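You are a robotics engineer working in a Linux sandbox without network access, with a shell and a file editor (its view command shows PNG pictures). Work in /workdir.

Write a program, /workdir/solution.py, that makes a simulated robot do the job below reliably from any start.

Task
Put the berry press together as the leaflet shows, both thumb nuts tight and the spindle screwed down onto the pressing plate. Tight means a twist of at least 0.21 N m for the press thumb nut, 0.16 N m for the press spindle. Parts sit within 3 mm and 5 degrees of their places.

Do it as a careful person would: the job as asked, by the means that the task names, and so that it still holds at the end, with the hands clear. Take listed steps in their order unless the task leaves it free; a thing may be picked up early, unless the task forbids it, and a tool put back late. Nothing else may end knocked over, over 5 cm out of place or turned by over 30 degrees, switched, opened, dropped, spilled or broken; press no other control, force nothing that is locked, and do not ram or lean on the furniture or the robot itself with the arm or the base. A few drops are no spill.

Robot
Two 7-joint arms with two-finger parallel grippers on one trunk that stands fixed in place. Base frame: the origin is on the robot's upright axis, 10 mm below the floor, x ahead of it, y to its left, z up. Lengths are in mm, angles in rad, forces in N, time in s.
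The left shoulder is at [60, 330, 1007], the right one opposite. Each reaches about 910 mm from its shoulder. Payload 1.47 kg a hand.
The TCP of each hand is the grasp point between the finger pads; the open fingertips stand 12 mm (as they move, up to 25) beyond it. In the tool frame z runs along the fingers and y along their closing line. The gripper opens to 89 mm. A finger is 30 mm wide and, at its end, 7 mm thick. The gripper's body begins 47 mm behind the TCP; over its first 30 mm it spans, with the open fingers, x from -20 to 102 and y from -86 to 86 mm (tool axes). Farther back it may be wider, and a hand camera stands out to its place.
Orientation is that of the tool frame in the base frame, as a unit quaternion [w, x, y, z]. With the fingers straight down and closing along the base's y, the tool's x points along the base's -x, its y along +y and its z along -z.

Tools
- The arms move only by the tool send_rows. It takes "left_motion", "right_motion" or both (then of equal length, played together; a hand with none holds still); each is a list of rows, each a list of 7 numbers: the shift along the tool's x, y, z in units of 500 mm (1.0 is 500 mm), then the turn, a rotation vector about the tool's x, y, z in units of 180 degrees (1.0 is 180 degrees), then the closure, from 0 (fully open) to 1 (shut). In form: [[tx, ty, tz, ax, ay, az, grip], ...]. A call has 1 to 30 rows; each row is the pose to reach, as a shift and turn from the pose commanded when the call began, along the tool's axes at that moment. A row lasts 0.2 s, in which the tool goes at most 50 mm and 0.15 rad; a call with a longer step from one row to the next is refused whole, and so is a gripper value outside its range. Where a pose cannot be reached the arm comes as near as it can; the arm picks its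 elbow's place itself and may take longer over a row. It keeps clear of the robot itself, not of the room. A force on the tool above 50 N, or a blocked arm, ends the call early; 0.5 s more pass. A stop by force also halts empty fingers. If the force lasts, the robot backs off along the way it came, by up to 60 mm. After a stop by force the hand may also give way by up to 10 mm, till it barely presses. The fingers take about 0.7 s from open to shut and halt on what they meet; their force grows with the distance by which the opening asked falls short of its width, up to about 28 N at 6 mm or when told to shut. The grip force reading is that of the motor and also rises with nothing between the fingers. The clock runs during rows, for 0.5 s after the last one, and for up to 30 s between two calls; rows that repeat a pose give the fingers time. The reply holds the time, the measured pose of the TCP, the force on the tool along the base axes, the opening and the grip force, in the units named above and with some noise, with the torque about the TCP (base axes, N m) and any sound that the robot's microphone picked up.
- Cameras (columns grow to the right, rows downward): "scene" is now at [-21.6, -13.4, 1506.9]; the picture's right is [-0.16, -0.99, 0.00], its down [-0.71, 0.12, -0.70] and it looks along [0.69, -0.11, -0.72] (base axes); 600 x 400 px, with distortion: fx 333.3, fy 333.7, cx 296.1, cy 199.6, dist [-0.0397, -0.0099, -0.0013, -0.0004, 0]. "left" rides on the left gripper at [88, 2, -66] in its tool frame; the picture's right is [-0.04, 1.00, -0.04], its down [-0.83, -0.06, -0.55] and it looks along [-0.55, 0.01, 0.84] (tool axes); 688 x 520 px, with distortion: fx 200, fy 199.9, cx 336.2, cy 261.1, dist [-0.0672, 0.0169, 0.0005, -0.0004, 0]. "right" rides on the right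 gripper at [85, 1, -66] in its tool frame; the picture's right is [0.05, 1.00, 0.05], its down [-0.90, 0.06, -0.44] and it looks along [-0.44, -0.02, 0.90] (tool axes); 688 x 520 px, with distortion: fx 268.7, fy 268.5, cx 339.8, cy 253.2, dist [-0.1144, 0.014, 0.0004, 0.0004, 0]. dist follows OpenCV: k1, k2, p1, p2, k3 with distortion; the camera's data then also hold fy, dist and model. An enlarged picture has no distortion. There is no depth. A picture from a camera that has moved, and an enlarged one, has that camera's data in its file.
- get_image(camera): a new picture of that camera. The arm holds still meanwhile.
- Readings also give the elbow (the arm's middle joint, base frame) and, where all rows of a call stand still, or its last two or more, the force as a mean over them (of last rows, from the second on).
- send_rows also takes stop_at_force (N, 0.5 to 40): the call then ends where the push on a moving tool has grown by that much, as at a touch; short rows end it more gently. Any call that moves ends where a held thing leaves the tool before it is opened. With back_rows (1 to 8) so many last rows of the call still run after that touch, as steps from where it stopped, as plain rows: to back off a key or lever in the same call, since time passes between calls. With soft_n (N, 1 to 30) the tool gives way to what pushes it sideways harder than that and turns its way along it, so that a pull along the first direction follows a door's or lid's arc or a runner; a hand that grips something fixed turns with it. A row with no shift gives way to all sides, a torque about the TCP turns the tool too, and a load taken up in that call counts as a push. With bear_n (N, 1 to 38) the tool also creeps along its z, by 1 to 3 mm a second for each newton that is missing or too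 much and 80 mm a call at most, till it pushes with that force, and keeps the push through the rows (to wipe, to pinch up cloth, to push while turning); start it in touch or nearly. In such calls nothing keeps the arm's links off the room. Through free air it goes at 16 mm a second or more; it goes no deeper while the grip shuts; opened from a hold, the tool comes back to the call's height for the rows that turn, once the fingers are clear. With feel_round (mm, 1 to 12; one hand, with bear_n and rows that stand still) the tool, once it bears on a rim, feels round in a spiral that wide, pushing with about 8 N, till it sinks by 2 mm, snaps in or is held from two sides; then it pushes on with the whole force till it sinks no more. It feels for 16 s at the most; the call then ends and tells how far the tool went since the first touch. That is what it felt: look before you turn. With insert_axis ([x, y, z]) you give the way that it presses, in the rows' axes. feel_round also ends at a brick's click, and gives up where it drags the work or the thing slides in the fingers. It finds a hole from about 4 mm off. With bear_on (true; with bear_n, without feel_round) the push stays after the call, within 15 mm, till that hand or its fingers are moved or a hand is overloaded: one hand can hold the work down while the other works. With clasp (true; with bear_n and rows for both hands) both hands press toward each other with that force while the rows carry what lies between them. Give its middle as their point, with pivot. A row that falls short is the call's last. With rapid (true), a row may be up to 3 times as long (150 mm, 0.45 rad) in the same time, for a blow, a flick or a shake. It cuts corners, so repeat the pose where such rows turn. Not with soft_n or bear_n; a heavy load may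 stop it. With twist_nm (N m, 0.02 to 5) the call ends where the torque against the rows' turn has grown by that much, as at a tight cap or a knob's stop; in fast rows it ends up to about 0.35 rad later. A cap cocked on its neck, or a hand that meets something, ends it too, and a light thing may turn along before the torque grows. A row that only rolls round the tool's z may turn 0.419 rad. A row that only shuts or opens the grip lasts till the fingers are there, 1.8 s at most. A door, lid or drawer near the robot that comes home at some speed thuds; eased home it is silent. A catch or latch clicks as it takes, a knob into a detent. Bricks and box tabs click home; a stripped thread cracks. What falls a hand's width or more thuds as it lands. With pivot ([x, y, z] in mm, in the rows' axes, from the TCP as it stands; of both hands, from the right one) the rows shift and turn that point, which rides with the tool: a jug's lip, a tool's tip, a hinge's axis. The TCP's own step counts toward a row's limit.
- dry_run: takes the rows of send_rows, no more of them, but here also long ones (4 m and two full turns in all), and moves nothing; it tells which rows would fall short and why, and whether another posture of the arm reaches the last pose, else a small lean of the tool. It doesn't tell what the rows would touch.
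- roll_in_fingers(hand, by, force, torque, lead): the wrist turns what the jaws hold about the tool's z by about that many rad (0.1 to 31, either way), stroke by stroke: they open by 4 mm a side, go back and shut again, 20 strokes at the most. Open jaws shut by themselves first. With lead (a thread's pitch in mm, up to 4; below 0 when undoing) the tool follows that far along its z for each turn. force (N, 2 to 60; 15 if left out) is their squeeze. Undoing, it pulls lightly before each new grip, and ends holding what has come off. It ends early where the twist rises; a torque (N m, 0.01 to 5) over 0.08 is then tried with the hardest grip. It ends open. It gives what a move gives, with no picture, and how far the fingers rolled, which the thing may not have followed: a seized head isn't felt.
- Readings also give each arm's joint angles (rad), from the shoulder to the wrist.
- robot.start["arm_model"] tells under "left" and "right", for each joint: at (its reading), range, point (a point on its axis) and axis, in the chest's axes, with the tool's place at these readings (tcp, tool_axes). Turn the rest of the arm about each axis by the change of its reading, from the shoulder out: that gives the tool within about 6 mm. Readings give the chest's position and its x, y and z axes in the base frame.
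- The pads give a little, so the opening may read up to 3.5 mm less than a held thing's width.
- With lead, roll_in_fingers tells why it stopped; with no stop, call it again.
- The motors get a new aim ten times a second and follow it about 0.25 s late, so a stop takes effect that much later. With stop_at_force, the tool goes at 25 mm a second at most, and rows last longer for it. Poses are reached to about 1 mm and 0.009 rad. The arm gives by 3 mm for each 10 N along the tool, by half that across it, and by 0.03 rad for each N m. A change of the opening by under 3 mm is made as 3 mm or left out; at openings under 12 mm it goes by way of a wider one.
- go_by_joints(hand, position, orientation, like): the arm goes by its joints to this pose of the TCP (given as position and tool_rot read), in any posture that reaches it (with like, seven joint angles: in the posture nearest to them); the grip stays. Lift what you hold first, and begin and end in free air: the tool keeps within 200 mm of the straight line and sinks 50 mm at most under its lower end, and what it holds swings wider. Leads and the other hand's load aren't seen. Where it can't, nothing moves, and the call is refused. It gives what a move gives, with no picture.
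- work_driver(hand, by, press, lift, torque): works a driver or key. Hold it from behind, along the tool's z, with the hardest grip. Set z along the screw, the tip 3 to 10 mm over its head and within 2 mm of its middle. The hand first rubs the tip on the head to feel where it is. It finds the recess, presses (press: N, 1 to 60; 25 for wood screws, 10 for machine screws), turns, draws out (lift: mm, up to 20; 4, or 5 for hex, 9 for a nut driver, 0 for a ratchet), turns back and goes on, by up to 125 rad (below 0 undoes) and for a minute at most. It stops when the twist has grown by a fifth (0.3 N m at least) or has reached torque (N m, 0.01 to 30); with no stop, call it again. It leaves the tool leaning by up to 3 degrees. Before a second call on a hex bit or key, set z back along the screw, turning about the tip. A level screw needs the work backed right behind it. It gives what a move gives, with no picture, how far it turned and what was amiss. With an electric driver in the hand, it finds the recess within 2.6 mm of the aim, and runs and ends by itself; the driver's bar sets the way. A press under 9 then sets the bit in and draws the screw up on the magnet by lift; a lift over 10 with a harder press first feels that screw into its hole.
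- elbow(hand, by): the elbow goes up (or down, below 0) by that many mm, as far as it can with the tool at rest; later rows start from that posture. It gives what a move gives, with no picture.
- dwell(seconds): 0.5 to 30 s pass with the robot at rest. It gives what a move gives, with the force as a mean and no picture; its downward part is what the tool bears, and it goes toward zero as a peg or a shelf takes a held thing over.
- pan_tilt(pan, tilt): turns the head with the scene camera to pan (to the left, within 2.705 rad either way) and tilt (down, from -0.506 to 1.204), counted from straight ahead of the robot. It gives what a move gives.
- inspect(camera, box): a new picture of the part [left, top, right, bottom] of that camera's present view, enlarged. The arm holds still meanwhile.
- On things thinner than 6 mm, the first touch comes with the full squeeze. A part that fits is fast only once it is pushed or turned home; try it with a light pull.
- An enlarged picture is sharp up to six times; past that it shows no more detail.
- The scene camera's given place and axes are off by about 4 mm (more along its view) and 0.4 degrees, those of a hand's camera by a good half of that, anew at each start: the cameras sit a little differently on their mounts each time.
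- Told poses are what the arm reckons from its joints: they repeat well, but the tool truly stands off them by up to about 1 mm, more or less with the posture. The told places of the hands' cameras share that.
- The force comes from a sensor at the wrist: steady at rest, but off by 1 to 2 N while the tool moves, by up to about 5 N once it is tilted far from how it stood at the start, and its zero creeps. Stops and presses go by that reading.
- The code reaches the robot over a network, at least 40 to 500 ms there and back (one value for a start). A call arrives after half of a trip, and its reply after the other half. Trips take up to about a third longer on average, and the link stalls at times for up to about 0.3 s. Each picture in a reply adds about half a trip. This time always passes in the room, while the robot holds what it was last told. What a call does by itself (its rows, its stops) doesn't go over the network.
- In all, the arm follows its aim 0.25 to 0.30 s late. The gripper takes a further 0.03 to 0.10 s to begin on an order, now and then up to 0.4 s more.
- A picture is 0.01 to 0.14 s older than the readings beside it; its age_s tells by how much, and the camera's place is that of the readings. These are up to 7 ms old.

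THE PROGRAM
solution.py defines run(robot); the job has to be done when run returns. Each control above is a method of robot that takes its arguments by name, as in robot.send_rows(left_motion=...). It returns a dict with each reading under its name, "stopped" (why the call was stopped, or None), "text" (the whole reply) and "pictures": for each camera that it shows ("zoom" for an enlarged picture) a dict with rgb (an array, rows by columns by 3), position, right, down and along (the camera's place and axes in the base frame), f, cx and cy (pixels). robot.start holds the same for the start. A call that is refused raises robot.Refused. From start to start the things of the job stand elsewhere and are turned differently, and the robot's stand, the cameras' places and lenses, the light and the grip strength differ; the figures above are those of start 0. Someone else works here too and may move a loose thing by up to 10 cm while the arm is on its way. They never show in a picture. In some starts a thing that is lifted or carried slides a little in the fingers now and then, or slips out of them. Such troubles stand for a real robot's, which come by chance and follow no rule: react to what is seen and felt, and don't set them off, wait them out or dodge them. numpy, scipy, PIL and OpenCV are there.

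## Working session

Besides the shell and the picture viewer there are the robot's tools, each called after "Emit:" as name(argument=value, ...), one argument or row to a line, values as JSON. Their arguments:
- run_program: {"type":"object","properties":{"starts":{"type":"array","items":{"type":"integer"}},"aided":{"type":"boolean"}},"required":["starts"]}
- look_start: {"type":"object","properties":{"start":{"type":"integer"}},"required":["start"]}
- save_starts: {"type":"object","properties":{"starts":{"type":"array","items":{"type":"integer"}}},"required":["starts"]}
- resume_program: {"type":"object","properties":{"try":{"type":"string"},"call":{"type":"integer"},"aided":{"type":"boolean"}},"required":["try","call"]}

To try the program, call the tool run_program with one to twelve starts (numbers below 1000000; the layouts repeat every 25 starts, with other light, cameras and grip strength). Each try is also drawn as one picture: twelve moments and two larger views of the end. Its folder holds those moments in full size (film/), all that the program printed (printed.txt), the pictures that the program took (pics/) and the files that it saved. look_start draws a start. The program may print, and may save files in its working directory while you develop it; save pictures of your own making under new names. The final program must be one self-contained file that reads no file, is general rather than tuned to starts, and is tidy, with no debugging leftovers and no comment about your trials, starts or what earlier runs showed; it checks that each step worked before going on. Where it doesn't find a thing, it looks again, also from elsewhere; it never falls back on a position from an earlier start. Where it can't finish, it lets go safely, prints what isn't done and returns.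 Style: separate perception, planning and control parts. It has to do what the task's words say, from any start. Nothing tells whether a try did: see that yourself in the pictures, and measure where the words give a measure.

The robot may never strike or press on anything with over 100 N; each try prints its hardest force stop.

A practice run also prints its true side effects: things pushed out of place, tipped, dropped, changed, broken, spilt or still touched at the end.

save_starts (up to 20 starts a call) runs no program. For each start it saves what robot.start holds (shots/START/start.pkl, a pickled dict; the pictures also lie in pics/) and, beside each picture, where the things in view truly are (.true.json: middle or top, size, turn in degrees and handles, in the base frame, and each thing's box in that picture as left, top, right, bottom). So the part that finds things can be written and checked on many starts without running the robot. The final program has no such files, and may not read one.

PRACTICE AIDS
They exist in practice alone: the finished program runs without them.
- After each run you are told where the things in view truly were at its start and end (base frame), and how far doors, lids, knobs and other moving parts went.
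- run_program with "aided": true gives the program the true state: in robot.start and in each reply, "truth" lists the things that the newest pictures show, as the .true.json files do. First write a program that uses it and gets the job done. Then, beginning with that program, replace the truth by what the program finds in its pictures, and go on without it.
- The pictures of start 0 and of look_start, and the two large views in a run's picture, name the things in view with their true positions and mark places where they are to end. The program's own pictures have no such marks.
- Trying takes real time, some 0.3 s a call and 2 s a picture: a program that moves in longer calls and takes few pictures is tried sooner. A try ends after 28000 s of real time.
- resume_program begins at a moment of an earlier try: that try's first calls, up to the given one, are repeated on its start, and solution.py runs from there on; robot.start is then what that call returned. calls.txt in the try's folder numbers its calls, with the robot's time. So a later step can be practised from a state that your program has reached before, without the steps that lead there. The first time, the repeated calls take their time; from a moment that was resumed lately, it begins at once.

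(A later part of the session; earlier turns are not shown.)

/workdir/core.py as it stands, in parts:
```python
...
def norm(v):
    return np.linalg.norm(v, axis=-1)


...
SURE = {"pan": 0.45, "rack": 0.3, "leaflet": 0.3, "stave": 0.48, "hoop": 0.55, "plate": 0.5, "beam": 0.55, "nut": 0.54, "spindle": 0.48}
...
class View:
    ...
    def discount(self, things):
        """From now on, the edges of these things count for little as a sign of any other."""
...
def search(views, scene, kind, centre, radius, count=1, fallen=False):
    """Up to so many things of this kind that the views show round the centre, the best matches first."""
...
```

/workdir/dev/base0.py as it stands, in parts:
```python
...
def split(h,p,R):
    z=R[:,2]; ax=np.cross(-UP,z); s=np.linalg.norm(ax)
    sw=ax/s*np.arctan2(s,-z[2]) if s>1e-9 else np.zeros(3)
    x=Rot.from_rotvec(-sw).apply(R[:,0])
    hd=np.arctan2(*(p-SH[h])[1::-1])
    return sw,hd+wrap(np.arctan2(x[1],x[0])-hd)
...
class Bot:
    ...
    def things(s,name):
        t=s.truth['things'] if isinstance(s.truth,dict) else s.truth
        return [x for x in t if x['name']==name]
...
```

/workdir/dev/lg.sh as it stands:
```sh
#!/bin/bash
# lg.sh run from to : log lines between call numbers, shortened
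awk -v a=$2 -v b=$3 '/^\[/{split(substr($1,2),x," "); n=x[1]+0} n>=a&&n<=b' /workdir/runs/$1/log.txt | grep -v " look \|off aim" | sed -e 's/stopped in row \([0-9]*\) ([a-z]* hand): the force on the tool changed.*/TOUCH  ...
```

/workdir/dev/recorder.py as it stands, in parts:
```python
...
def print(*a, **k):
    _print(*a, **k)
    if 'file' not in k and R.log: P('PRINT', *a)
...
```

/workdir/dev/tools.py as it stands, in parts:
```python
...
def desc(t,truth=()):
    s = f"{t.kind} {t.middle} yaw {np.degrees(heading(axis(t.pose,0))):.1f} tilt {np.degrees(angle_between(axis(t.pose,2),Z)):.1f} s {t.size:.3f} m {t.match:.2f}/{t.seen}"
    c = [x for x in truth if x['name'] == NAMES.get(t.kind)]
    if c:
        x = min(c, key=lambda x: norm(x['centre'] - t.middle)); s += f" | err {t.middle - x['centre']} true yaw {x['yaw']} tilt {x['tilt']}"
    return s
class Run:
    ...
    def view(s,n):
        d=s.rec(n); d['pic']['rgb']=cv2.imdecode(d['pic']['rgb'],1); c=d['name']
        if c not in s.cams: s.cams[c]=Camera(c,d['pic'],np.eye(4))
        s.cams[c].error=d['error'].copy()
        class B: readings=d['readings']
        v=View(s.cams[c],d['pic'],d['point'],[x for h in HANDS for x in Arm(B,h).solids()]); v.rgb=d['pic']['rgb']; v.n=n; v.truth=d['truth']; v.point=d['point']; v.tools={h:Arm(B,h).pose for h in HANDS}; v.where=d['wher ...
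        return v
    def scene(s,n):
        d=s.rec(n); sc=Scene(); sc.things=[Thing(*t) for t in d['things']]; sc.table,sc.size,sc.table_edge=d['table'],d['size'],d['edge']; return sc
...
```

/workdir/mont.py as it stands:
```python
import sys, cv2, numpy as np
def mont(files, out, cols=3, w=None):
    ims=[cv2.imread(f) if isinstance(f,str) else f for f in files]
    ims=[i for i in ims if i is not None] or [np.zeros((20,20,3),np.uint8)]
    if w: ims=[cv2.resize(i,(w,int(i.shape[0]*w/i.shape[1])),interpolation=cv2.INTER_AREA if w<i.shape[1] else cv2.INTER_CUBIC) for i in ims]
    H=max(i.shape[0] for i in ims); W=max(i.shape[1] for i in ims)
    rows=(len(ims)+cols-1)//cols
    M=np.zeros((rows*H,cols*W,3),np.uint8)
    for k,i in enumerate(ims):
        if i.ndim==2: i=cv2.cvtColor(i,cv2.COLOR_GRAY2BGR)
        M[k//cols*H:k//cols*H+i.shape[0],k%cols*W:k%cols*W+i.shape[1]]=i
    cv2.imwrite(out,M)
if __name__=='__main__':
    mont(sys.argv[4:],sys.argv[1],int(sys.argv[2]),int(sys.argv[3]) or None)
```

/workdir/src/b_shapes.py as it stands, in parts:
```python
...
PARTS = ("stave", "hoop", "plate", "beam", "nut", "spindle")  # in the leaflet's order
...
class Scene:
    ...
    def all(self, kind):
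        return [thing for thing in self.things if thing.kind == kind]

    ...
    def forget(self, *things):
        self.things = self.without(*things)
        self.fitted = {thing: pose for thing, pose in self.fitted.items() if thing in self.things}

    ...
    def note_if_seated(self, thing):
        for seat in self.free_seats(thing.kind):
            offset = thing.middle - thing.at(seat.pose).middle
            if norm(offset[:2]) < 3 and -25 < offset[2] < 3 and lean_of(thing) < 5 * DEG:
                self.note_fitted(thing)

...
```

View /workdir/v/a.png

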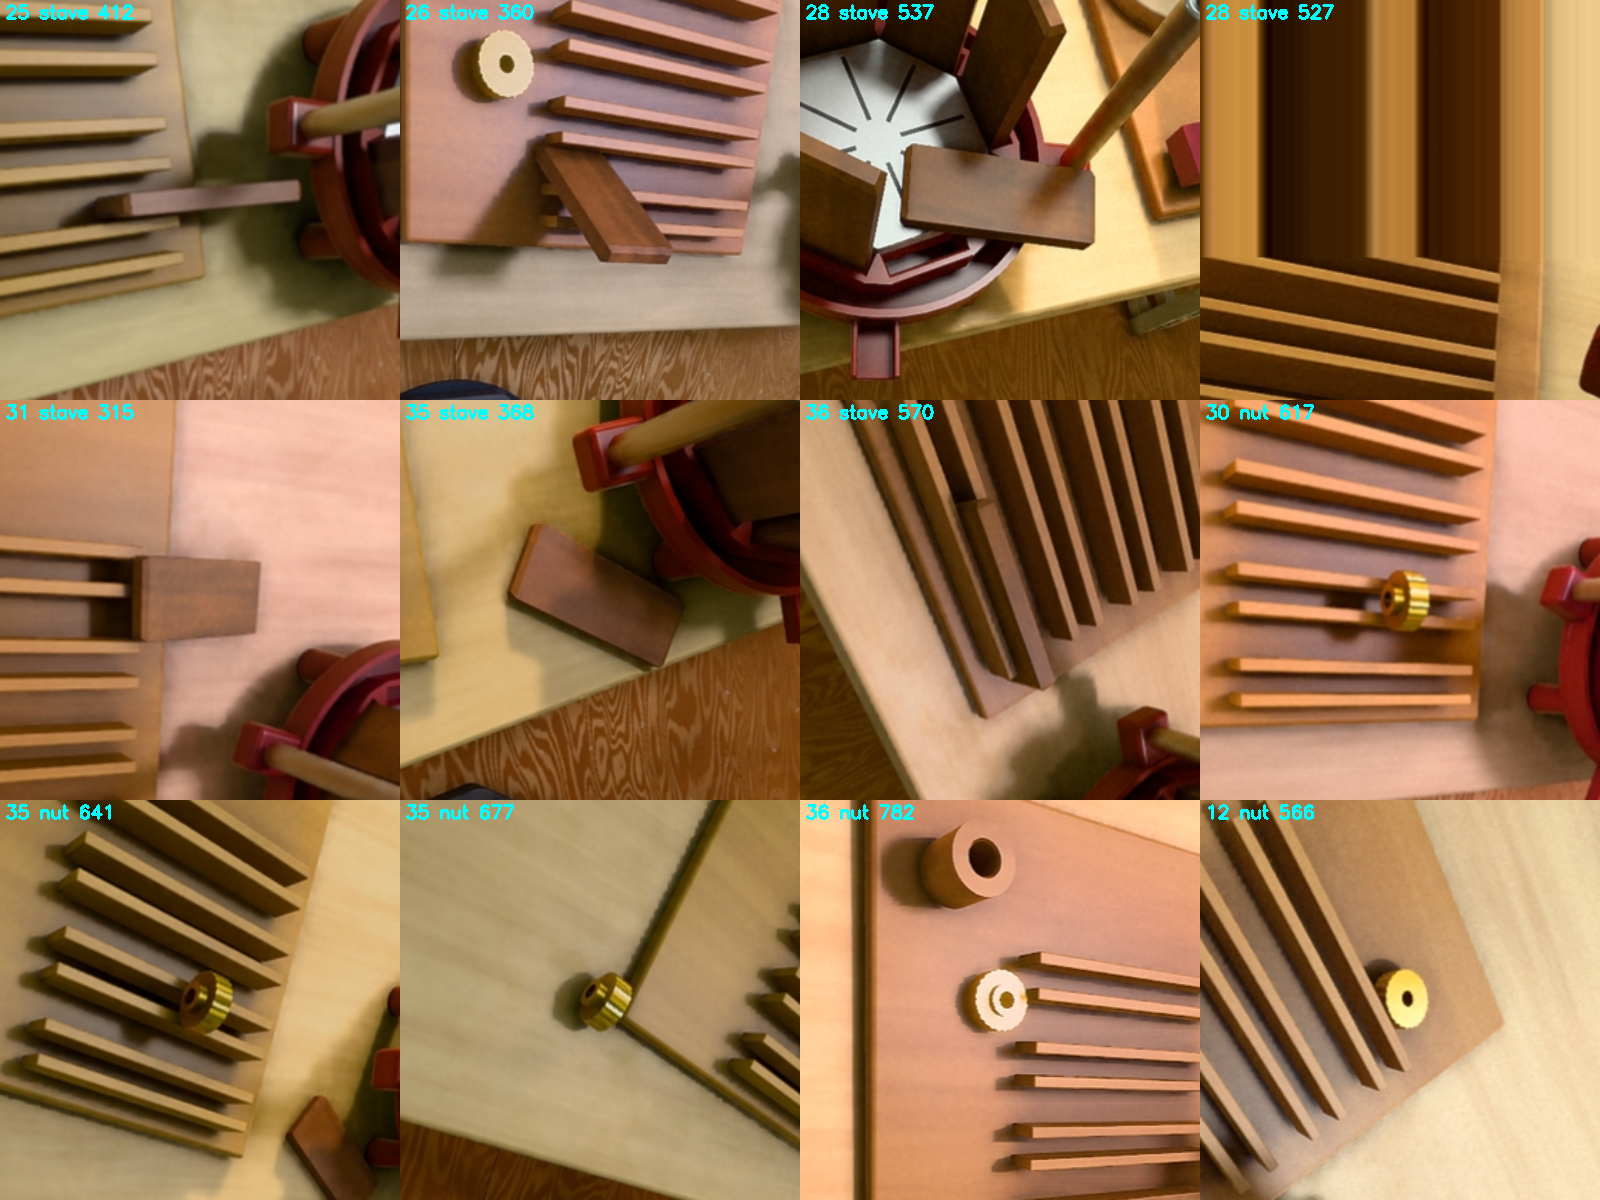

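```bash
cd /workdir; sed -n '/^def resting_play/,$p' src/c_perception.py
```

```text
def resting_play(thing, spread):
    """The play of a thing at rest: one that stands squarely on something stays on it."""
    if thing.kind in ("pan", "rack", "stave") and abs(axis(thing.pose, 2)[2]) > np.cos(2 * DEG):
        return Play((spread, spread, 0.1), (0.05, 0.05, spread))
    return Play(spread, spread)


def fit(views, plays, others, reaches=(4, 2.5, 1.5, 1.2), calibrate=False):
    """Moves the things (the keys of plays) onto their edges in the views, and notes how well each matches.

    Each view may be off a little as a whole; with calibrate, the cameras' errors are found too.
    """
    things = list(plays)
    cameras = list(dict.fromkeys(view.camera for view in views)) if calibrate else []
    spreads = {**{thing: plays[thing].spread for thing in things}, **{camera: camera.doubt for camera in cameras},
               **{view: np.full(3, view.sway) for view in views}}
    ends = np.cumsum([len(spread) for spread in spreads.values()])
    block = {key: slice(end - len(spread), end) for (key, spread), end in zip(spreads.items(), ends)}
    spread, state = np.concatenate(list(spreads.values())), np.zeros(ends[-1])
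    for camera in cameras:
        state[block[camera]] = camera.error
    samples = {}
    for stage, reach in enumerate(reaches):
        rows, found = [], []
        for view, (number, thing) in itertools.product(views, enumerate(things)):
            eye, camera_axes = origin(view.pose), view.pose[:3, :3]
            if stage in (0, len(reaches) - 2):
                samples[view, thing] = view.visible_edges(thing, [other for other in things + others if other is not thing])
            points, directions = samples[view, thing]
            if not len(points):
                continue
            points, directions, wide = thing.world(points), directions @ thing.pose[:3, :3].T, max(reach, 2.2 * view.pixel)
            across, offsets, clear = view.nearest_edges(points + state[block[view]], directions, wide)
            arms, axes, row = points - thing.middle, plays[thing].axes, np.zeros((len(points), len(state)))
            row[:, block[thing]] = np.column_stack([across @ axes, np.cross(arms, across) @ axes, dot(arms, across)])
            row[:, block[view]] = across
            if calibrate:
                row[:, block[view.camera]] = -np.hstack([across @ camera_axes, np.cross(points - eye, across) @ camera_axes])
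            rows.append(row)
            found.append(np.column_stack([offsets, clear, np.full((len(row), 2), (wide / 2, number))]))
        if not rows:
            break
        rows, (offsets, clear, scatter, owner) = np.vstack(rows) * spread, np.vstack(found).T
        misses = offsets
        for slack in (3, 2, 1.5, 1, 1, 1):
            weighted = rows.T * clear / (1 + (misses / scatter / slack) ** 2) ** 2 / (2 * scatter) ** 2
            step = np.linalg.solve(weighted @ rows + np.eye(len(state)), weighted @ offsets - state / spread)
            misses = offsets - rows @ step
        step *= spread
        state += step
        for camera in cameras:
            camera.error = state[block[camera]].copy()
        for number, thing in enumerate(things):
            move, axes, middle = step[block[thing]], plays[thing].axes, thing.middle
            thing.pose, thing.size = turn(axes @ move[3:6]) @ thing.pose, thing.size * (1 + move[6])
            thing.pose = shift(middle + axes @ move[:3] - thing.middle) @ thing.pose
            hits = (clear * np.exp(-((misses / scatter / 1.3) ** 2)))[owner == number]
            thing.match, thing.seen = hits.sum() / (len(hits) + 10), len(hits)


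def probe(views, poses, samples):
    """For many poses at once: how well the views bear out edge samples, given for each view in the poses' frame."""
    turned, total = np.float32(poses[:, :3, :3].transpose(0, 2, 1)), 0
    for view, (points, directions) in zip(views, samples):
        total = total + view.support(np.float32(points) @ turned + origin(poses)[:, None], np.float32(directions) @ turned).sum(1)
    return total


def line_up(view, thing, others):
    """Corrects roughly which way the view's camera looks, so that a known thing falls on its edges in the picture."""
    points, directions = view.visible_edges(thing, others)
    offsets = level_grid(np.zeros(3), 24, 1.5).reshape(-1, 3)
    poses = np.array([shift(view.pose[:3, :3] @ offset) @ thing.pose for offset in offsets])
    best = offsets[probe([view], poses, [(thing.size * points, directions)]).argmax()]
    view.camera.error[3:] += np.cross(best, Z) / norm(thing.middle - origin(view.pose))


def refit(views, thing, plays, others, poses=()):
    """Like fit; but where one of these other poses of the thing proves clearly better, that one is taken."""
    starts = [thing]
    if len(poses):
        samples = [view.visible_edges(thing, others + [other for other in plays if other is not thing]) for view in views]
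        borne = probe(views, poses, [(thing.size * points, directions) for points, directions in samples])
        starts += first(4, distinct(thing.at(poses[k]) for k in np.argsort(-borne)))
    trials = []
    for start in starts:
        copies = {other: other.at(start.pose if other is thing else other.pose) for other in plays}
        fit(views, {copies[other]: play for other, play in plays.items()}, others, (5, 3.5, 2.5, 1.5, 1, 0.8))
        trials.append((copies[thing].match + 0.03 * (start is thing), copies))
    for other, best in max(trials, key=lambda trial: trial[0])[1].items():
        other.pose, other.match, other.seen = best.pose, best.match, best.seen


def level_grid(centre, span, cell):
    """Points of a level square grid, so many cells either way from the centre."""
    steps = cell * np.arange(-span, span + 1)
    return np.float32(centre + np.stack(np.meshgrid(steps, steps, 0, indexing="ij"), -1)[:, :, 0])


def summits(heights, count, apart=2):
    """The grid cells of the highest local maxima."""
    tops = np.argwhere(heights >= cv2.dilate(heights, np.ones((2 * apart + 1,) * 2)))
    return tops[np.argsort(-heights[tuple(tops.T)])[:count]]


def sweep(views, guesses, radius, cell=2.0):
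    """Slides each guess over a level square round its place; yields places, those best borne out by edges first."""
    centre = guesses[0].middle * (1, 1, 0)
    extent = max(norm((guess.middle - centre)[:2]) + 1.2 * guess.size * guess.shape.radius for guess in guesses)
    span, border = round(radius / cell), int(extent / cell) + 2
    grid = level_grid(centre, span + border, cell)
    compass = np.array([direction * np.cos(rise) + Z * np.sin(rise) for rise, number in ((0, 32), (0.35, 24), (0.9, 10))
                        for direction in towards(np.arange(number) * 2 * np.pi / number)][16:] + [Z])
    eye = np.mean([origin(view.pose) for view in views], 0)
    layers, peaks = {}, []
    for guess in guesses:
        points, directions = [part[:: len(part) // 160 + 1] for part in guess.outline(eye)]
        cells = np.rint((points - centre) / (cell, cell, 1.5 * cell)).astype(int) + (border, border, 0)
        total = np.zeros((2 * span + 1,) * 2, np.int16)
        for (i, j, level), way in zip(cells.tolist(), abs(directions @ compass.T).argmax(1).tolist()):
            if (level, way) not in layers:
                layer = np.mean([view.support(grid + 1.5 * cell * level * Z, compass[way]) for view in views], 0)
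                layers[level, way] = (120 * layer).astype(np.int8)
            total += layers[level, way][i : i + 2 * span + 1, j : j + 2 * span + 1]
        peaks += [(total[i, j] / len(points), guess, (i - span, j - span, 0)) for i, j in summits(total, 40)]
    peaks.sort(key=lambda peak: -peak[0])
    return distinct(guess.at(shift(cell * np.array(cells)) @ guess.pose) for _, guess, cells in peaks[:500])


def distinct(things):
    """Yields those of the things that aren't nearly the same as an earlier one."""
    kept = np.empty((0, 12))
    for thing in things:
        marks = np.r_[thing.middle / 4.5, thing.pose[:3, :3].ravel() / 0.3]
        if (abs(kept - marks).max(1) > 1).all():
            kept = np.vstack([kept, marks])
            yield thing


def first(count, things):
    return list(itertools.islice(things, count))


def is_there(thing):
    """Whether a thing that was known has been seen again well enough."""
    return thing.match > 0.75 * SURE[thing.kind] * thing.seen / (thing.seen + 10)


def by_match(things):
    return sorted(things, key=lambda thing: -thing.match)


def attitudes(kind, fallen):
    """The ways that a thing may lie about, or may have come to lie in a fall: (height of its underside, rotation)."""
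    def ways(floors, rotation, span, step):
        return [(floor, turn(angle * DEG * Z) @ rotation) for floor in floors for angle in np.arange(-span / 2, span / 2, step)]

    def tilted(floors, tilts, step):
        return [way for tilt in tilts for way in ways(floors, turn(tilt * DEG * Y), 360, step / max(np.sin(tilt * DEG), 0.001))]

    upright, low, high = np.eye(4), (0, 6, BOARD_TOP), (22, RAIL_TOP, 45, PAN_FLOOR - 2)
    if kind in ("rack", "leaflet"):
        return ways([0], upright, 90, 1.5)
    if kind == "stave":
        return ways((0, BOARD_TOP) + fallen * (SLOT_FLOOR,), upright, 180, 7.5)
    if kind == "beam":
        lies = [((0, BOARD_TOP, 24), 0), ([BOARD_TOP], 3.5)] + fallen * [(low, slope) for slope in (3, 7, 11, 15)]
        return [way for floors, slope in lies for way in ways(floors, turn(slope * DEG * X), 360 if slope else 180, 2)]
    if kind == "spindle":
        standing = ways([BOARD_TOP], upright, 60, 15) + ways((0, BOARD_TOP), turn(np.pi * Y), 60, 15)
        return standing + tilted([0], (66.5, 76, 86), 5) + tilted([BOARD_TOP], [76], 5) + fallen * tilted(low + high, (55, 70, 85, 100), 6)
    if kind == "nut":
        return tilted(low + (RAIL_TOP,), (0, 180), 1) + tilted((0, BOARD_TOP), [25], 12) + fallen * tilted(low + high, (0, 25, 55, 90, 125, 155, 180), 15)
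    return tilted(low, [0], 1) + fallen * tilted(low + high, (0, 6, 12, 19, 27) if kind == "hoop" else (0, 7, 15, 104, 112, 120), 6)


def dark_spots(views, scene, centre, radius):
    """Where all views show something as dark and as large as the spindle's knob, lying or standing."""
    spots = []
    for height in (28, 58, 92):
        grid = level_grid((*centre[:2], scene.table + height), round(radius / 4), 4)
        shown = np.array([view.shows(grid.reshape(-1, 3), scene.things).reshape(grid.shape[:2]) for view in views])
        light = np.array([abs(view.colours(grid)) @ (1, 1, 0.4) / np.median(view.image[::4, ::4, 0]) for view in views])
        seen = (shown.sum(0) >= min(2, len(views))) & (scene.depth_on_table(grid) > 0)
        dark = cv2.GaussianBlur(seen * np.maximum(1 - (light * shown).max(0), 0), (0, 0), 2.5)
        spots += [(dark[i, j], grid[i, j]) for i, j in summits(dark, 2, 8)]
    return [spot for darkness, spot in sorted(spots, key=lambda spot: -spot[0])[:4] if darkness > 0.1]


def loose_edges(views, scene):
    """Straight edges in space that all views show, and that belong neither to the table nor to a known thing."""
    edges = [np.empty((0, 2, 3))]
    for (a, rays_a), (b, rays_b) in itertools.permutations([(origin(view.pose), view.straight_edges()) for view in views], 2):
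        planes_a, planes_b = [unit(np.cross(rays[:, 0], rays[:, 1])) for rays in (rays_a, rays_b)]
        ends = a + rays_a[:, None] * (planes_b @ (b - a) / (rays_a @ planes_b.T + 1e-9)).transpose(0, 2, 1)[..., None]
        sight, length, height = unit(ends.mean(2) - b), norm(ends[:, :, 0] - ends[:, :, 1]), ends[..., 2].mean(2) - scene.table
        within = dot(unit(rays_b[:, 0]) - sight, unit(rays_b[:, 1]) - sight) < 0
        edges.append(ends[within & (abs(planes_a @ planes_b.T) < 0.98) & (abs(length - 62) < 42) & (abs(height - 85) < 80)])
    edges = np.vstack(edges)
    points, directions = np.linspace(edges[:, 0], edges[:, 1], 8, axis=1), unit(edges[:, 1] - edges[:, 0])[:, None]
    borne = np.mean([view.support(points, directions).mean(1) for view in views], 0)
    apart = np.min([thing.distance(points[:, 1::3]) for thing in scene.things], 0).mean(1)
    return edges[np.argsort(-(borne * (apart > 2.5)) ** 4 * norm(edges[:, 1] - edges[:, 0]))[:80]]


def fallen_staves(views, scene):
    """Yields staves, lying or leaning anyhow, that have one of the loose edges as a long edge; the likeliest first."""
    section, length, guesses = scene.size * np.array(oblong((-20, 20), (-5, 5))), scene.size * STAVE_LENGTH, []
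    wires = np.vstack([loop(section, z, 10) for z in (2, length - 2)] + [line((x, y, 0), (x, y, length), 14) for x, y in section])
    rolls = np.array([turn(roll * DEG * Z) @ shift(x, y, -length / 2) for roll in range(0, 360, 6) for x, y in section[:2]])
    for a, b in loose_edges(views, scene):
        slack = max(length - norm(b - a), 0) / 2
        poses = np.vstack([frame((a + b) / 2, b - a, X + Y) @ shift(slide * Z) @ rolls for slide in np.arange(-slack, slack + 1, 3)])
        borne = probe(views, poses, [(wires[:, :3], wires[:, 3:])] * len(views))
        guesses += [(borne[k], Thing("stave", poses[k], scene.size)) for k in np.argsort(-borne)[:3]]
    return distinct(guess for _, guess in sorted(guesses, key=lambda guess: -guess[0]))


def search(views, scene, kind, centre, radius, count=1, fallen=False):
    """Up to so many things of this kind that the views show round the centre, the best matches first."""
    def candidates(spot, anchor, reach):
        guesses = []
        for floor, rotation in attitudes(kind, fallen):
            guess = Thing(kind, rotation, 1.0 if kind == "leaflet" else scene.size)
            offset = (*(spot - guess.world(anchor))[:2], scene.table + guess.size * floor - guess.skin[:, 2].min())
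            guesses.append(guess.at(shift(offset) @ guess.pose))
        return sweep(views, guesses, reach, max(2.0, 2 * min(view.pixel for view in views)))

    if kind == "spindle":
        found = (guess for spot in dark_spots(views, scene, centre, radius + 30) for guess in first(4, candidates(spot, 85 * Z, 16)))
        return best_fits(views, scene, (guess.at(guess.pose @ turn(roll * DEG * Z)) for guess in found for roll in (0, 20, 40)), 1)
    guesses = candidates(centre, SHAPES[kind].middle, radius)
    if kind == "stave" and fallen:
        guesses = filter(None, itertools.chain.from_iterable(itertools.zip_longest(fallen_staves(views, scene), guesses)))
    return best_fits(views, scene, guesses, count)


def best_fits(views, scene, guesses, count):
    """Fits the guesses, a dozen at a time, and gives the best that are on the table and in nothing else's place."""
    kept, others = [], [thing for thing in scene.things if thing.kind != "leaflet"]

    def possible(thing, slack):
        return (scene.depth_on_table(thing.middle) > 0 and thing.skin[:, 2].min() > scene.table - 2 * slack
                and overlap(thing, others + kept) < slack and all(norm(thing.middle - ghost.middle) > 5 for ghost in scene.ghosts))

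    doubtful, misses = [], 0
    while len(kept) < count and misses < 2:
        batch, known = first(12, (guess for guess in guesses if possible(guess, 4.5))), len(kept)
        for guess in batch:
            fit(views, {guess: resting_play(guess, 4) if len(views) > 1 else Play((6, 6, 0), (0, 0, 4))}, others + kept)
        for guess in by_match(batch):
            if len(kept) < count and possible(guess, 3):
                (kept if guess.match > SURE[guess.kind] else doubtful).append(guess)
        misses += len(kept) == known
    return (by_match(kept) + by_match(doubtful)[:1])[:count]


def overlap(thing, others):
    """How deep the thing and any of the others reach into each other; negative if they are apart."""
    depth, cores = -10.0, thing.world([solid.corners.mean(0) for solid in thing.shape.solids])
    for other in others:
        if norm(thing.middle - other.middle) < thing.shape.radius + other.shape.radius + 10:
            near = other.skin[norm(other.skin - thing.middle) < thing.shape.radius]
            depth = max(depth, -np.r_[other.distance(np.vstack([thing.skin, cores])), thing.distance(near)].min())
    return depth


def glimpse_pan(view, scene, centre):
    """The likeliest pans in one view, taking the table to be about as high as tables are."""
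    guesses = [Thing("pan", shift(*centre[:2], scene.table) @ turn(angle * DEG * Z), size)
               for angle in range(-48, 49, 3) for size in np.arange(0.89, 1.06, 0.025)]
    found = first(8, sweep([view], guesses, 220, 2.5))
    for guess in found:
        fit([view], {guess: Play((5, 5, 0), (0, 0, 4), 0.02)}, [])
    return first(2, distinct(by_match(found)))


def size_up_pan(views, rough):
    """The pan's height, size and place from several views, given roughly where it is."""
    guesses = [Thing("pan", shift(rise * Z) @ rough.pose @ turn(angle * DEG * Z), rough.size * growth)
               for rise in range(-30, 31, 3) for angle in (-2, 0, 2) for growth in (0.975, 1, 1.025)]
    found = first(4, sweep(views, guesses, 50))
    for guess in found:
        fit(views, {guess: Play(4, (0.1, 0.1, 3), 0.02)}, [], (4, 3, 2, 1.5, 1.2))
    return by_match(found)[0]


def find_table_edge(views, scene):
    """The table's front edge as a pose whose x points onto the table: the first long edge before the rack."""
    rack = scene.one("rack")
    start = rack.world((-25, -96.5, 0))
    angles, gaps = heading(axis(rack.pose, 0)) + np.arange(-16, 16, 0.25) * DEG, np.arange(4.0, 130)
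    ahead, along = towards(angles)[:, None, None], towards(angles + np.pi / 2)[:, None, None]
    points = start - gaps[:, None, None] * ahead - np.arange(10.0, 330, 5)[:, None] * along
    borne = np.mean([view.support(points, along).mean(-1) for view in views], 0)
    best = borne.max(0)
    nearest = np.argmax(best > 0.8 * best.max())
    nearest += np.argmax(best[nearest : nearest + 6])
    angle = angles[borne[:, nearest].argmax()]
    return shift(start - gaps[nearest] * towards(angle)) @ turn(angle * Z), best[nearest]
```

```bash
cd /workdir/dev; cat p4.py; nproc; for p in "25 384" "26 360" "28 481" "31 287" "35 294" "36 436" "30 592" "35 589" "36 757" "12 529" "28 709"; do set -- $p; grep "^\[$2 .*search" ../runs/024_start$1/log.txt | tail -1 | cut -c1-100; done; grep "search.*stave" ../runs/024_start26/log.txt | sed -n 4,8p
```

```text
# kinematic dry run of the plans on surveyed scenes
from tools import *
import sys
def sim(sc,verbose=True):
    pose={h:waiting_pose(h,sc) for h in HANDS}; out=[]
    for kind in ("stave","hoop","plate","beam","nut","spindle"):
        for it in range(20):
            loose=[t for t in sc.all(kind) if t not in sc.fitted]
            if not loose: break
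            t0=time.time()
            for thing,seat in pair_up(loose,sc.free_seats(kind),sc):
                m=plan_move(thing,seat,sc)
                if m: break
            if not m: out.append(f'{kind} FAIL'); thing.pose=seat.pose; sc.note_fitted(thing); continue
            h=m.hand; T=thing.pose@m.grasp.pose
            o=[x for x in HANDS if x!=h][0]; bad=''
            if route(o,pose[o],waiting_pose(o,sc),40,sc) is None: bad+=' PARK!'
            pose[o]=waiting_pose(o,sc)
            if route(h,pose[h],stand_off(h,T,m.grasp,sc,thing),m.grasp.opening,sc) is None: bad+=' R1!'
            thing.pose=shift(30*Z)@thing.pose; G=m.seat.pose@m.twin@m.grasp.pose
            if route(h,shift(30*Z)@T,eased(h,shift((m.seat.depth+25)*Z)@G),m.grasp.width,sc,thing) is None: bad+=' R2!'
            thing.pose=m.seat.pose@m.twin; pose[h]=stand_off(h,G,m.grasp,sc,thing)
            if m.seat is seat: sc.note_fitted(thing)
            out.append(f"{kind[:2]}:{h[0]}{m.grasp.tilt}{'' if m.seat is seat else '(rest)'}{bad}"+(f'[{time.time()-t0:.0f}s]' if time.time()-t0>4 else ''))
        if kind in THREADS:
            for t in sc.all(kind): h,T,g=screwing_pose(t); out.append(f'screw {h[0]}{posture(h,T)[0]:.0f}')
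    print(' '.join(out))
if __name__=='__main__':
  for d in sorted(glob.glob('../runs/019_*'))+['../runs/017_start1']:
    r=Run(d[8:]); sc=r.scene('end')
    ns=[n for n in r.ns if r.rec(n)['where'].endswith('survey>find>look_round')]; ns=ns[6:9]
    sc.forget(*sc.all('nut'),*sc.all('spindle')); v=[r.view(n) for n in ns]
    for k in('spindle','nut'):
        f=search(v,sc,k,v[0].point,160,sc.lacks(k)); sc.things+=f
        for t in f: print('   ',desc(t,v[1].truth))
    print(d); t=time.time(); sim(sc); print(round(time.time()-t))
2
[294 532s] search 3.8s stave [288, 290, 292, 294]
[436 816s] search 4.5s stave [430, 432, 434, 436]
[757 1489s] search 4.9s stave [751, 753, 755, 757]
[709 1761s] search 34.0s plate [702, 704, 706, 709]
[315 576s] search 4.3s stave [309, 311, 313, 315]
[353 647s] search 2.2s stave [347, 349, 351, 353]
[353 647s] search 4.0s stave [347, 349, 351, 353]
[362 670s] search 2.2s stave [356, 358, 360, 362]
[362 670s] search 4.0s stave [356, 358, 360, 362]
```

```bash
cd /workdir/dev; cat > mkcases.py <<'E'
from tools import *
import re
out=[]
for d in sorted(glob.glob('../runs/'+sys.argv[1])):
    r=Run(d[8:]); L=open(d+'/log.txt').read().split('\n'); seen=[]
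    for i,l in enumerate(L):
        m=re.match(r'\[(\d+) \d+s\] search \S+ (\w+) \[(.*)\]',l)
        if not m or len(m[3].split(','))<4: continue
        m2=re.match(r'\s+(\w+) \[(.*?)\] yaw \S+ tilt (\S+) s \S+ m ([\d.]+)/\d+ \| err \[(.*?)\]',L[i+1])
        if not m2: continue
        p=np.array(m2[2].split(),float); e=np.array(m2[5].split(),float); kind=m[2]
        if norm(e)>5 or float(m2[4])<SURE[kind] or any(norm(p-q)<6 for q in seen): continue
        if float(m2[3])<3 or (kind=='stave' and float(m2[3])>177): continue
        seen.append(p); ns=[int(x) for x in m[3].split(',')]; v=[r.view(n) for n in ns]; sc=r.scene(ns[-1])
        sc.forget(*[t for t in sc.all(kind) if norm(t.middle-p)<8])
        for x in v: x.discount(sc.things)
        f=[t for t in search(v,sc,kind,v[0].point,160,2,True) if norm(t.middle-p)<6]
        if not f: continue
        for k in PARTS:
            for t in sc.all(k): sc.note_if_seated(t)
        sc.things.append(f[0]); print(d[8:],ns[-1],desc(f[0],v[-1].truth),flush=True)
        out.append(dict(name=f'{d[8:]}:{ns[-1]}',things=[(t.kind,t.pose,t.size,t in sc.fitted) for t in sc.things],table=sc.table,size=sc.size,edge=sc.table_edge))
pickle.dump(out,open(sys.argv[2],'wb'))
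E
time python3 mkcases.py '024_*' cases24.pkl
```

```text
024_start12 507 nut [726.8 -23.6 759. ] yaw -2.7 tilt 19.2 s 0.930 m 0.83/223 | err [-2.2  0.4  1. ] true yaw 62.0 tilt 17
024_start25 193 stave [633.3 132.2 803.8] yaw 90.0 tilt 55.6 s 0.990 m 0.58/330 | err [ 0.3 -0.8 -0.2] true yaw 89.0 tilt 56
024_start25 333 stave [605.3  58.1 781.2] yaw -167.0 tilt 90.2 s 0.990 m 0.59/355 | err [ 0.3 -0.9 -0.8] true yaw 158.0 tilt 90
024_start28 160 stave [ 547.4 -262.   796.1] yaw 165.4 tilt 90.0 s 0.984 m 0.74/376 | err [ 0.4 -0.   0.1] true yaw 165.0 tilt 90
024_start28 410 stave [684.1  10.6 762. ] yaw -1.8 tilt 90.0 s 0.984 m 0.51/275 | err [ 2.1 -0.4 -0. ] true yaw -23.0 tilt 90
024_start28 455 stave [ 517.4 -242.   795.7] yaw -22.1 tilt 89.9 s 0.984 m 0.71/374 | err [ 0.4  0.  -0.3] true yaw 158.0 tilt 90
024_start28 709 plate [ 879.4 -225.2  764. ] yaw 58.2 tilt 111.8 s 0.984 m 0.74/365 | err [ 0.4  0.8 -0. ] true yaw -107.0 tilt 112
024_start30 121 stave [659.1 125.  770.8] yaw -45.3 tilt 90.4 s 0.938 m 0.65/317 | err [-0.9 -1.  -0.2] true yaw 18.0 tilt 90
024_start30 277 stave [580.6  -2.4 799.3] yaw -104.4 tilt 175.2 s 0.938 m 0.57/322 | err [-0.4 -1.4  0.3] true yaw 76.0 tilt 4
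024_start30 601 nut [631.3  16.2 786. ] yaw -109.3 tilt 89.9 s 0.938 m 0.69/315 | err [-0.7 -0.8  1. ] true yaw -14.0 tilt 90
024_start30 665 spindle [839.4 187.4 755.8] yaw -131.4 tilt 76.0 s 0.938 m 0.68/606 | err [-0.6 -1.6 -0.2] true yaw 74.0 tilt 76
024_start31 172 stave [708.3  41.  760. ] yaw 2.6 tilt 112.5 s 0.924 m 0.73/386 | err [ 0.3 -0.  -0. ] true yaw 3.0 tilt 67
024_start35 170 stave [524.9  67.1 759.2] yaw 55.8 tilt 90.4 s 0.924 m 0.63/364 | err [-0.1  0.1  0.2] true yaw 72.0 tilt 90
024_start35 294 stave [553.3 122.3 768.3] yaw -15.4 tilt 112.7 s 0.924 m 0.62/418 | err [-0.7 -0.7  0.3] true yaw -15.0 tilt 113
024_start35 352 stave [527.5  35.3 745.1] yaw -33.8 tilt 90.2 s 0.924 m 0.61/385 | err [-0.5 -0.7  0.1] true yaw -34.0 tilt 90
024_start35 512 nut [536.3 367.3 753.2] yaw 88.8 tilt 91.1 s 0.924 m 0.67/288 | err [ 0.3 -0.7  0.2] true yaw -6.0 tilt 90
024_start35 544 nut [565.8 307.3 758.2] yaw -0.0 tilt 178.8 s 0.924 m 0.63/311 | err [-0.2 -0.7 -0.8] true yaw -38.0 tilt 180
024_start35 643 nut [587.1 200.2 784.8] yaw -92.7 tilt 89.8 s 0.924 m 0.64/299 | err [-0.9 -0.8  0.8] true yaw -4.0 tilt 90
024_start36 182 stave [638.8  -2.3 777. ] yaw 86.8 tilt 89.6 s 0.957 m 0.61/326 | err [-0.2 -0.3 -0. ] true yaw -93.0 tilt 90
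024_start36 436 stave [566.3 -23.2 769.8] yaw 174.5 tilt 90.1 s 0.957 m 0.51/292 | err [-0.7 -0.2 -1.2] true yaw 170.0 tilt 90
024_start36 757 nut [695.   76.7 758.5] yaw -0.0 tilt 179.0 s 0.957 m 0.66/309 | err [ 0.   0.7 -0.5] true yaw -42.0 tilt 180
024_start36 837 spindle [645.2 232.4 756. ] yaw -94.7 tilt 76.0 s 0.957 m 0.65/598 | err [0.2 0.4 0. ] true yaw -83.0 tilt 76
real	3m20.600s
user	3m19.901s
sys	0m1.031s
```

```bash
cd /workdir; ls shots; ls shots/1 shots/1/pics; python3 mont.py v/a.png 3 600 $(for i in 0 1 2 3 4 5 6 7 8 9 10 11; do ls shots/$i/pics/*scene*.png | head -1; done)
```

```text
0
1
10
11
2
3
4
5
6
7
8
9
shots/1:
pics
start.pkl

shots/1/pics:
000_left.json
000_left.png
000_left.true.json
000_right.json
000_right.png
000_right.true.json
000_scene.json
000_scene.png
000_scene.true.json
```

View /workdir/v/a.png

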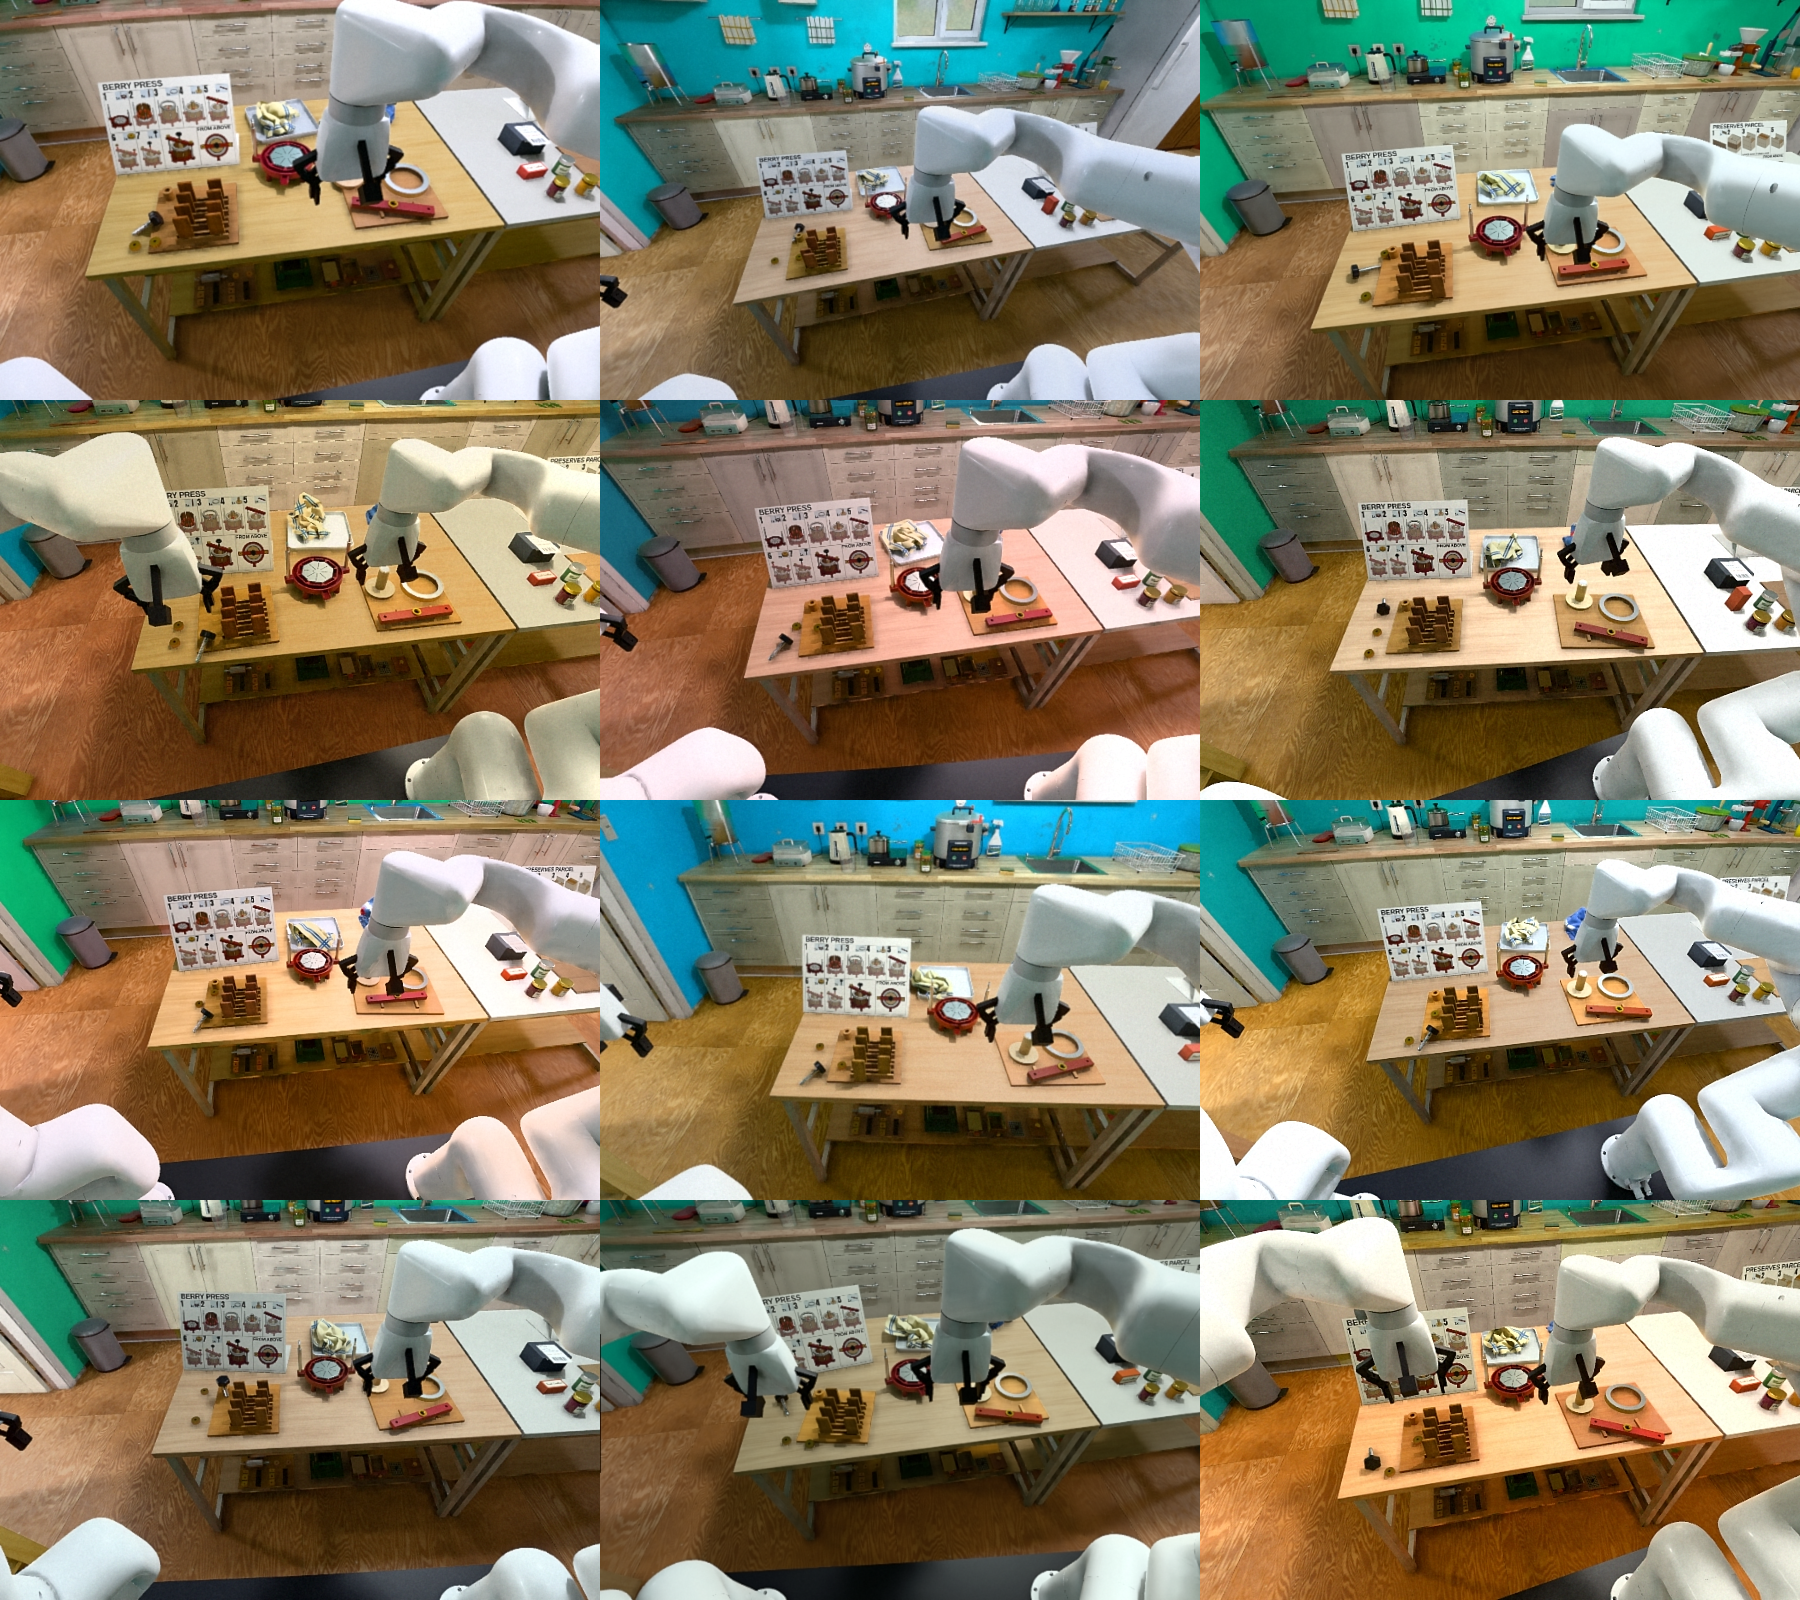

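```bash
cd /workdir; dev/lg.sh 024_start28 214 228 170 | grep -v "^ *pan\|refit" | tail -22; echo; dev/lg.sh 024_start28 284 297 170 | grep -v "^ *pan\|refit" | tail -14;  echo; dev/lg.sh 024_start28 330 350 230 | grep -v "^ *pan\|refit" | tail -20
```

```text
[214 439s] s right 9 {5} [594.0, 75.3, 839.1] F [0.5, -0.3, 0.2] gap 21.6 
[215 440s] s right 2 [594.2, 75.3, 839.3] F [0.9, -0.3, 0.4] gap 9.9 
[216 443s] s right 7 {10} [594.3, 75.5, 869.3] F [1.0, -0.4, -0.2] gap 9.9 
[217 447s] s right 18 [504.5, -196.6, 915.6] F [0.7, -0.2, 0.1] gap 9.9 
[218 449s] s right 4 {6} [504.7, -196.6, 898.8] F [0.9, -0.2, 0.0] gap 9.9 
 stave [ 504.6 -197.1 851.6] yaw -85.8 tilt 0.2 s 0.984 m 0.67/172 | err [-0.4 -0.1 -0.4] true yaw -86.0 tilt 0
[222 452s] s right 3 {8} [504.2, -196.5, 897.4] F [0.4, -0.6, 0.4] gap 9.9 TOUCH 3
[223 456s] s right 18 [594.4, 75.1, 889.0] F [0.9, -0.3, -0.3] gap 9.9 
[224 458s] s right 6 {8} [594.5, 75.4, 865.5] F [0.6, -0.3, -0.1] gap 9.9 
[225 462s] s right 11 {6} [595.4, 75.7, 839.1] F [1.9, -0.4, 0.6] gap 9.9 TOUCH 11
[226 463s] s right 2 [594.3, 76.2, 839.3] F [0.6, -0.3, -0.1] gap 21.6 
[227 465s] s right 5 [594.4, 75.7, 881.1] F [0.5, -0.3, -0.4] gap 21.6 
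[227 465s] PRINT the right arm was stopped: TOUCH 3
[228 466s] s right 2 [594.8, 75.7, 881.6] F [0.6, -0.1, 0.1] gap 33.6 

[284 571s] s left 4 {6} [503.5, -195.6, 900.3] F [-0.8, 0.6, -0.6] gap 9.9 
 stave [ 503.7 -197.5 852.6] yaw -85.6 tilt 0.4 s 0.984 m 0.74/194 | err [ 0.7 -0.5 0.6] true yaw -86.0 tilt 0
[288 574s] s left 3 {8} [504.2, -196.4, 898.7] F [-0.9, 0.5, -0.1] gap 9.9 TOUCH 3
[289 579s] s left 20 [683.5, 74.2, 975.8] F [-1.3, 0.4, 0.0] gap 9.9 
[290 581s] s left 3 [683.6, 74.1, 889.0] F [-0.6, 0.3, -1.1] gap 9.9 
[291 583s] s left 6 {8} [683.0, 75.0, 865.1] F [-1.0, 0.5, -0.4] gap 9.9 
[292 584s] s left 2 {8} [682.9, 74.2, 865.1] F [-1.0, 0.5, -0.4] gap 9.9 
[293 585s] s left 2 {8} [683.8, 74.9, 866.3] F [-1.1, 0.5, -0.4] gap 9.9 
[294 588s] s left 11 {6} [684.1, 74.9, 840.5] F [-1.1, 0.4, 0.1] gap 9.9 TOUCH 11
[295 590s] s left 2 [683.8, 74.0, 840.5] F [-1.0, 0.3, -0.2] gap 21.6 
[296 592s] s left 5 [683.5, 79.6, 881.8] F [-0.9, 0.6, -0.3] gap 21.6 
[296 592s] PRINT the left arm was stopped: TOUCH 3
[297 593s] s left 2 [683.6, 79.5, 881.8] F [-0.7, 0.7, -0.2] gap 33.6 

[330 669s] s left 18 [504.2, -199.2, 913.5] F [-0.9, 0.1, -1.3] gap 9.9 
[331 671s] s left 4 {6} [504.9, -198.6, 897.7] F [-1.0, -0.1, 0.3] gap 9.9 
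 stave [ 505.2 -199.6 850.4] yaw 94.5 tilt 0.3 s 0.984 m 0.68/183 | err [0.2 0.4 0.4] true yaw 94.0 tilt 0
[335 674s] s left 3 {8} [504.7, -198.1, 897.6] F [-1.4, -0.6, 5.9] gap 9.9 
[336 675s] s left 3 {8} [504.5, -197.0, 896.6] F [-1.8, 0.5, 12.1] gap 9.9 
[337 676s] s left 2 {8} [504.6, -194.9, 895.7] F [-2.4, 2.7, 16.2] gap 9.9 
[338 682s] s left 20 [600.4, -52.0, 1040.9] F [-1.5, 0.7, -1.4] gap 9.9 
[339 684s] s left 6 [601.5, -52.1, 1129.9] F [-1.0, 0.9, -1.5] gap 9.9 
[340 688s] s left 20 [399.6, 500.2, 1079.0] F [-1.0, 1.5, 0.2] gap 9.9 
[341 691s] go_by_joints left 0 {'position': [400.0, 500.0, 1130.0], 'orientation': [0.19148545555349716, 0.5929926233986033, 0.7680062141833917, -0.14784966649271214], 'like': [-0.4636476090008061, 0, 0, 1.7, 0, 1.4, 0]} [400.6, 5
[342 694s] go_by_joints left 0 {'position': [683.0715829815347, 72.75701321563275, 1130.0], 'orientation': [0.051435906471948935, -0.6881812329272509, 0.7114571052841598, -0.1326262625305482], 'like': [0.39154545797754725, 0, 0, 1
[343 697s] s left 9 [684.4, 73.2, 888.8] F [-1.0, 0.3, -1.2] gap 9.9 
[344 699s] s left 6 {8} [683.4, 73.5, 864.9] F [-0.7, 0.4, -1.4] gap 9.9 
[345 700s] s left 2 {8} [683.2, 72.0, 865.1] F [-0.8, 0.4, -1.5] gap 9.9 
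[346 701s] s left 2 {8} [682.0, 72.2, 864.6] F [-1.1, -0.1, -1.9] gap 9.9 
[347 705s] s left 11 {6} [683.7, 73.0, 839.1] F [-1.3, 0.2, -0.9] gap 9.9 TOUCH 11
[348 706s] s left 2 [683.7, 73.0, 839.1] F [-1.2, 0.4, -1.0] gap 21.6 
[349 708s] s left 5 [682.9, 73.2, 881.6] F [-1.0, 0.1, -1.0] gap 21.6 
[349 708s] PRINT the left arm was stopped: the arm fell short; looking again
[350 709s] s left 2 [682.6, 73.7, 880.6] F [-1.1, 0.1, -1.0] gap 33.6 
```

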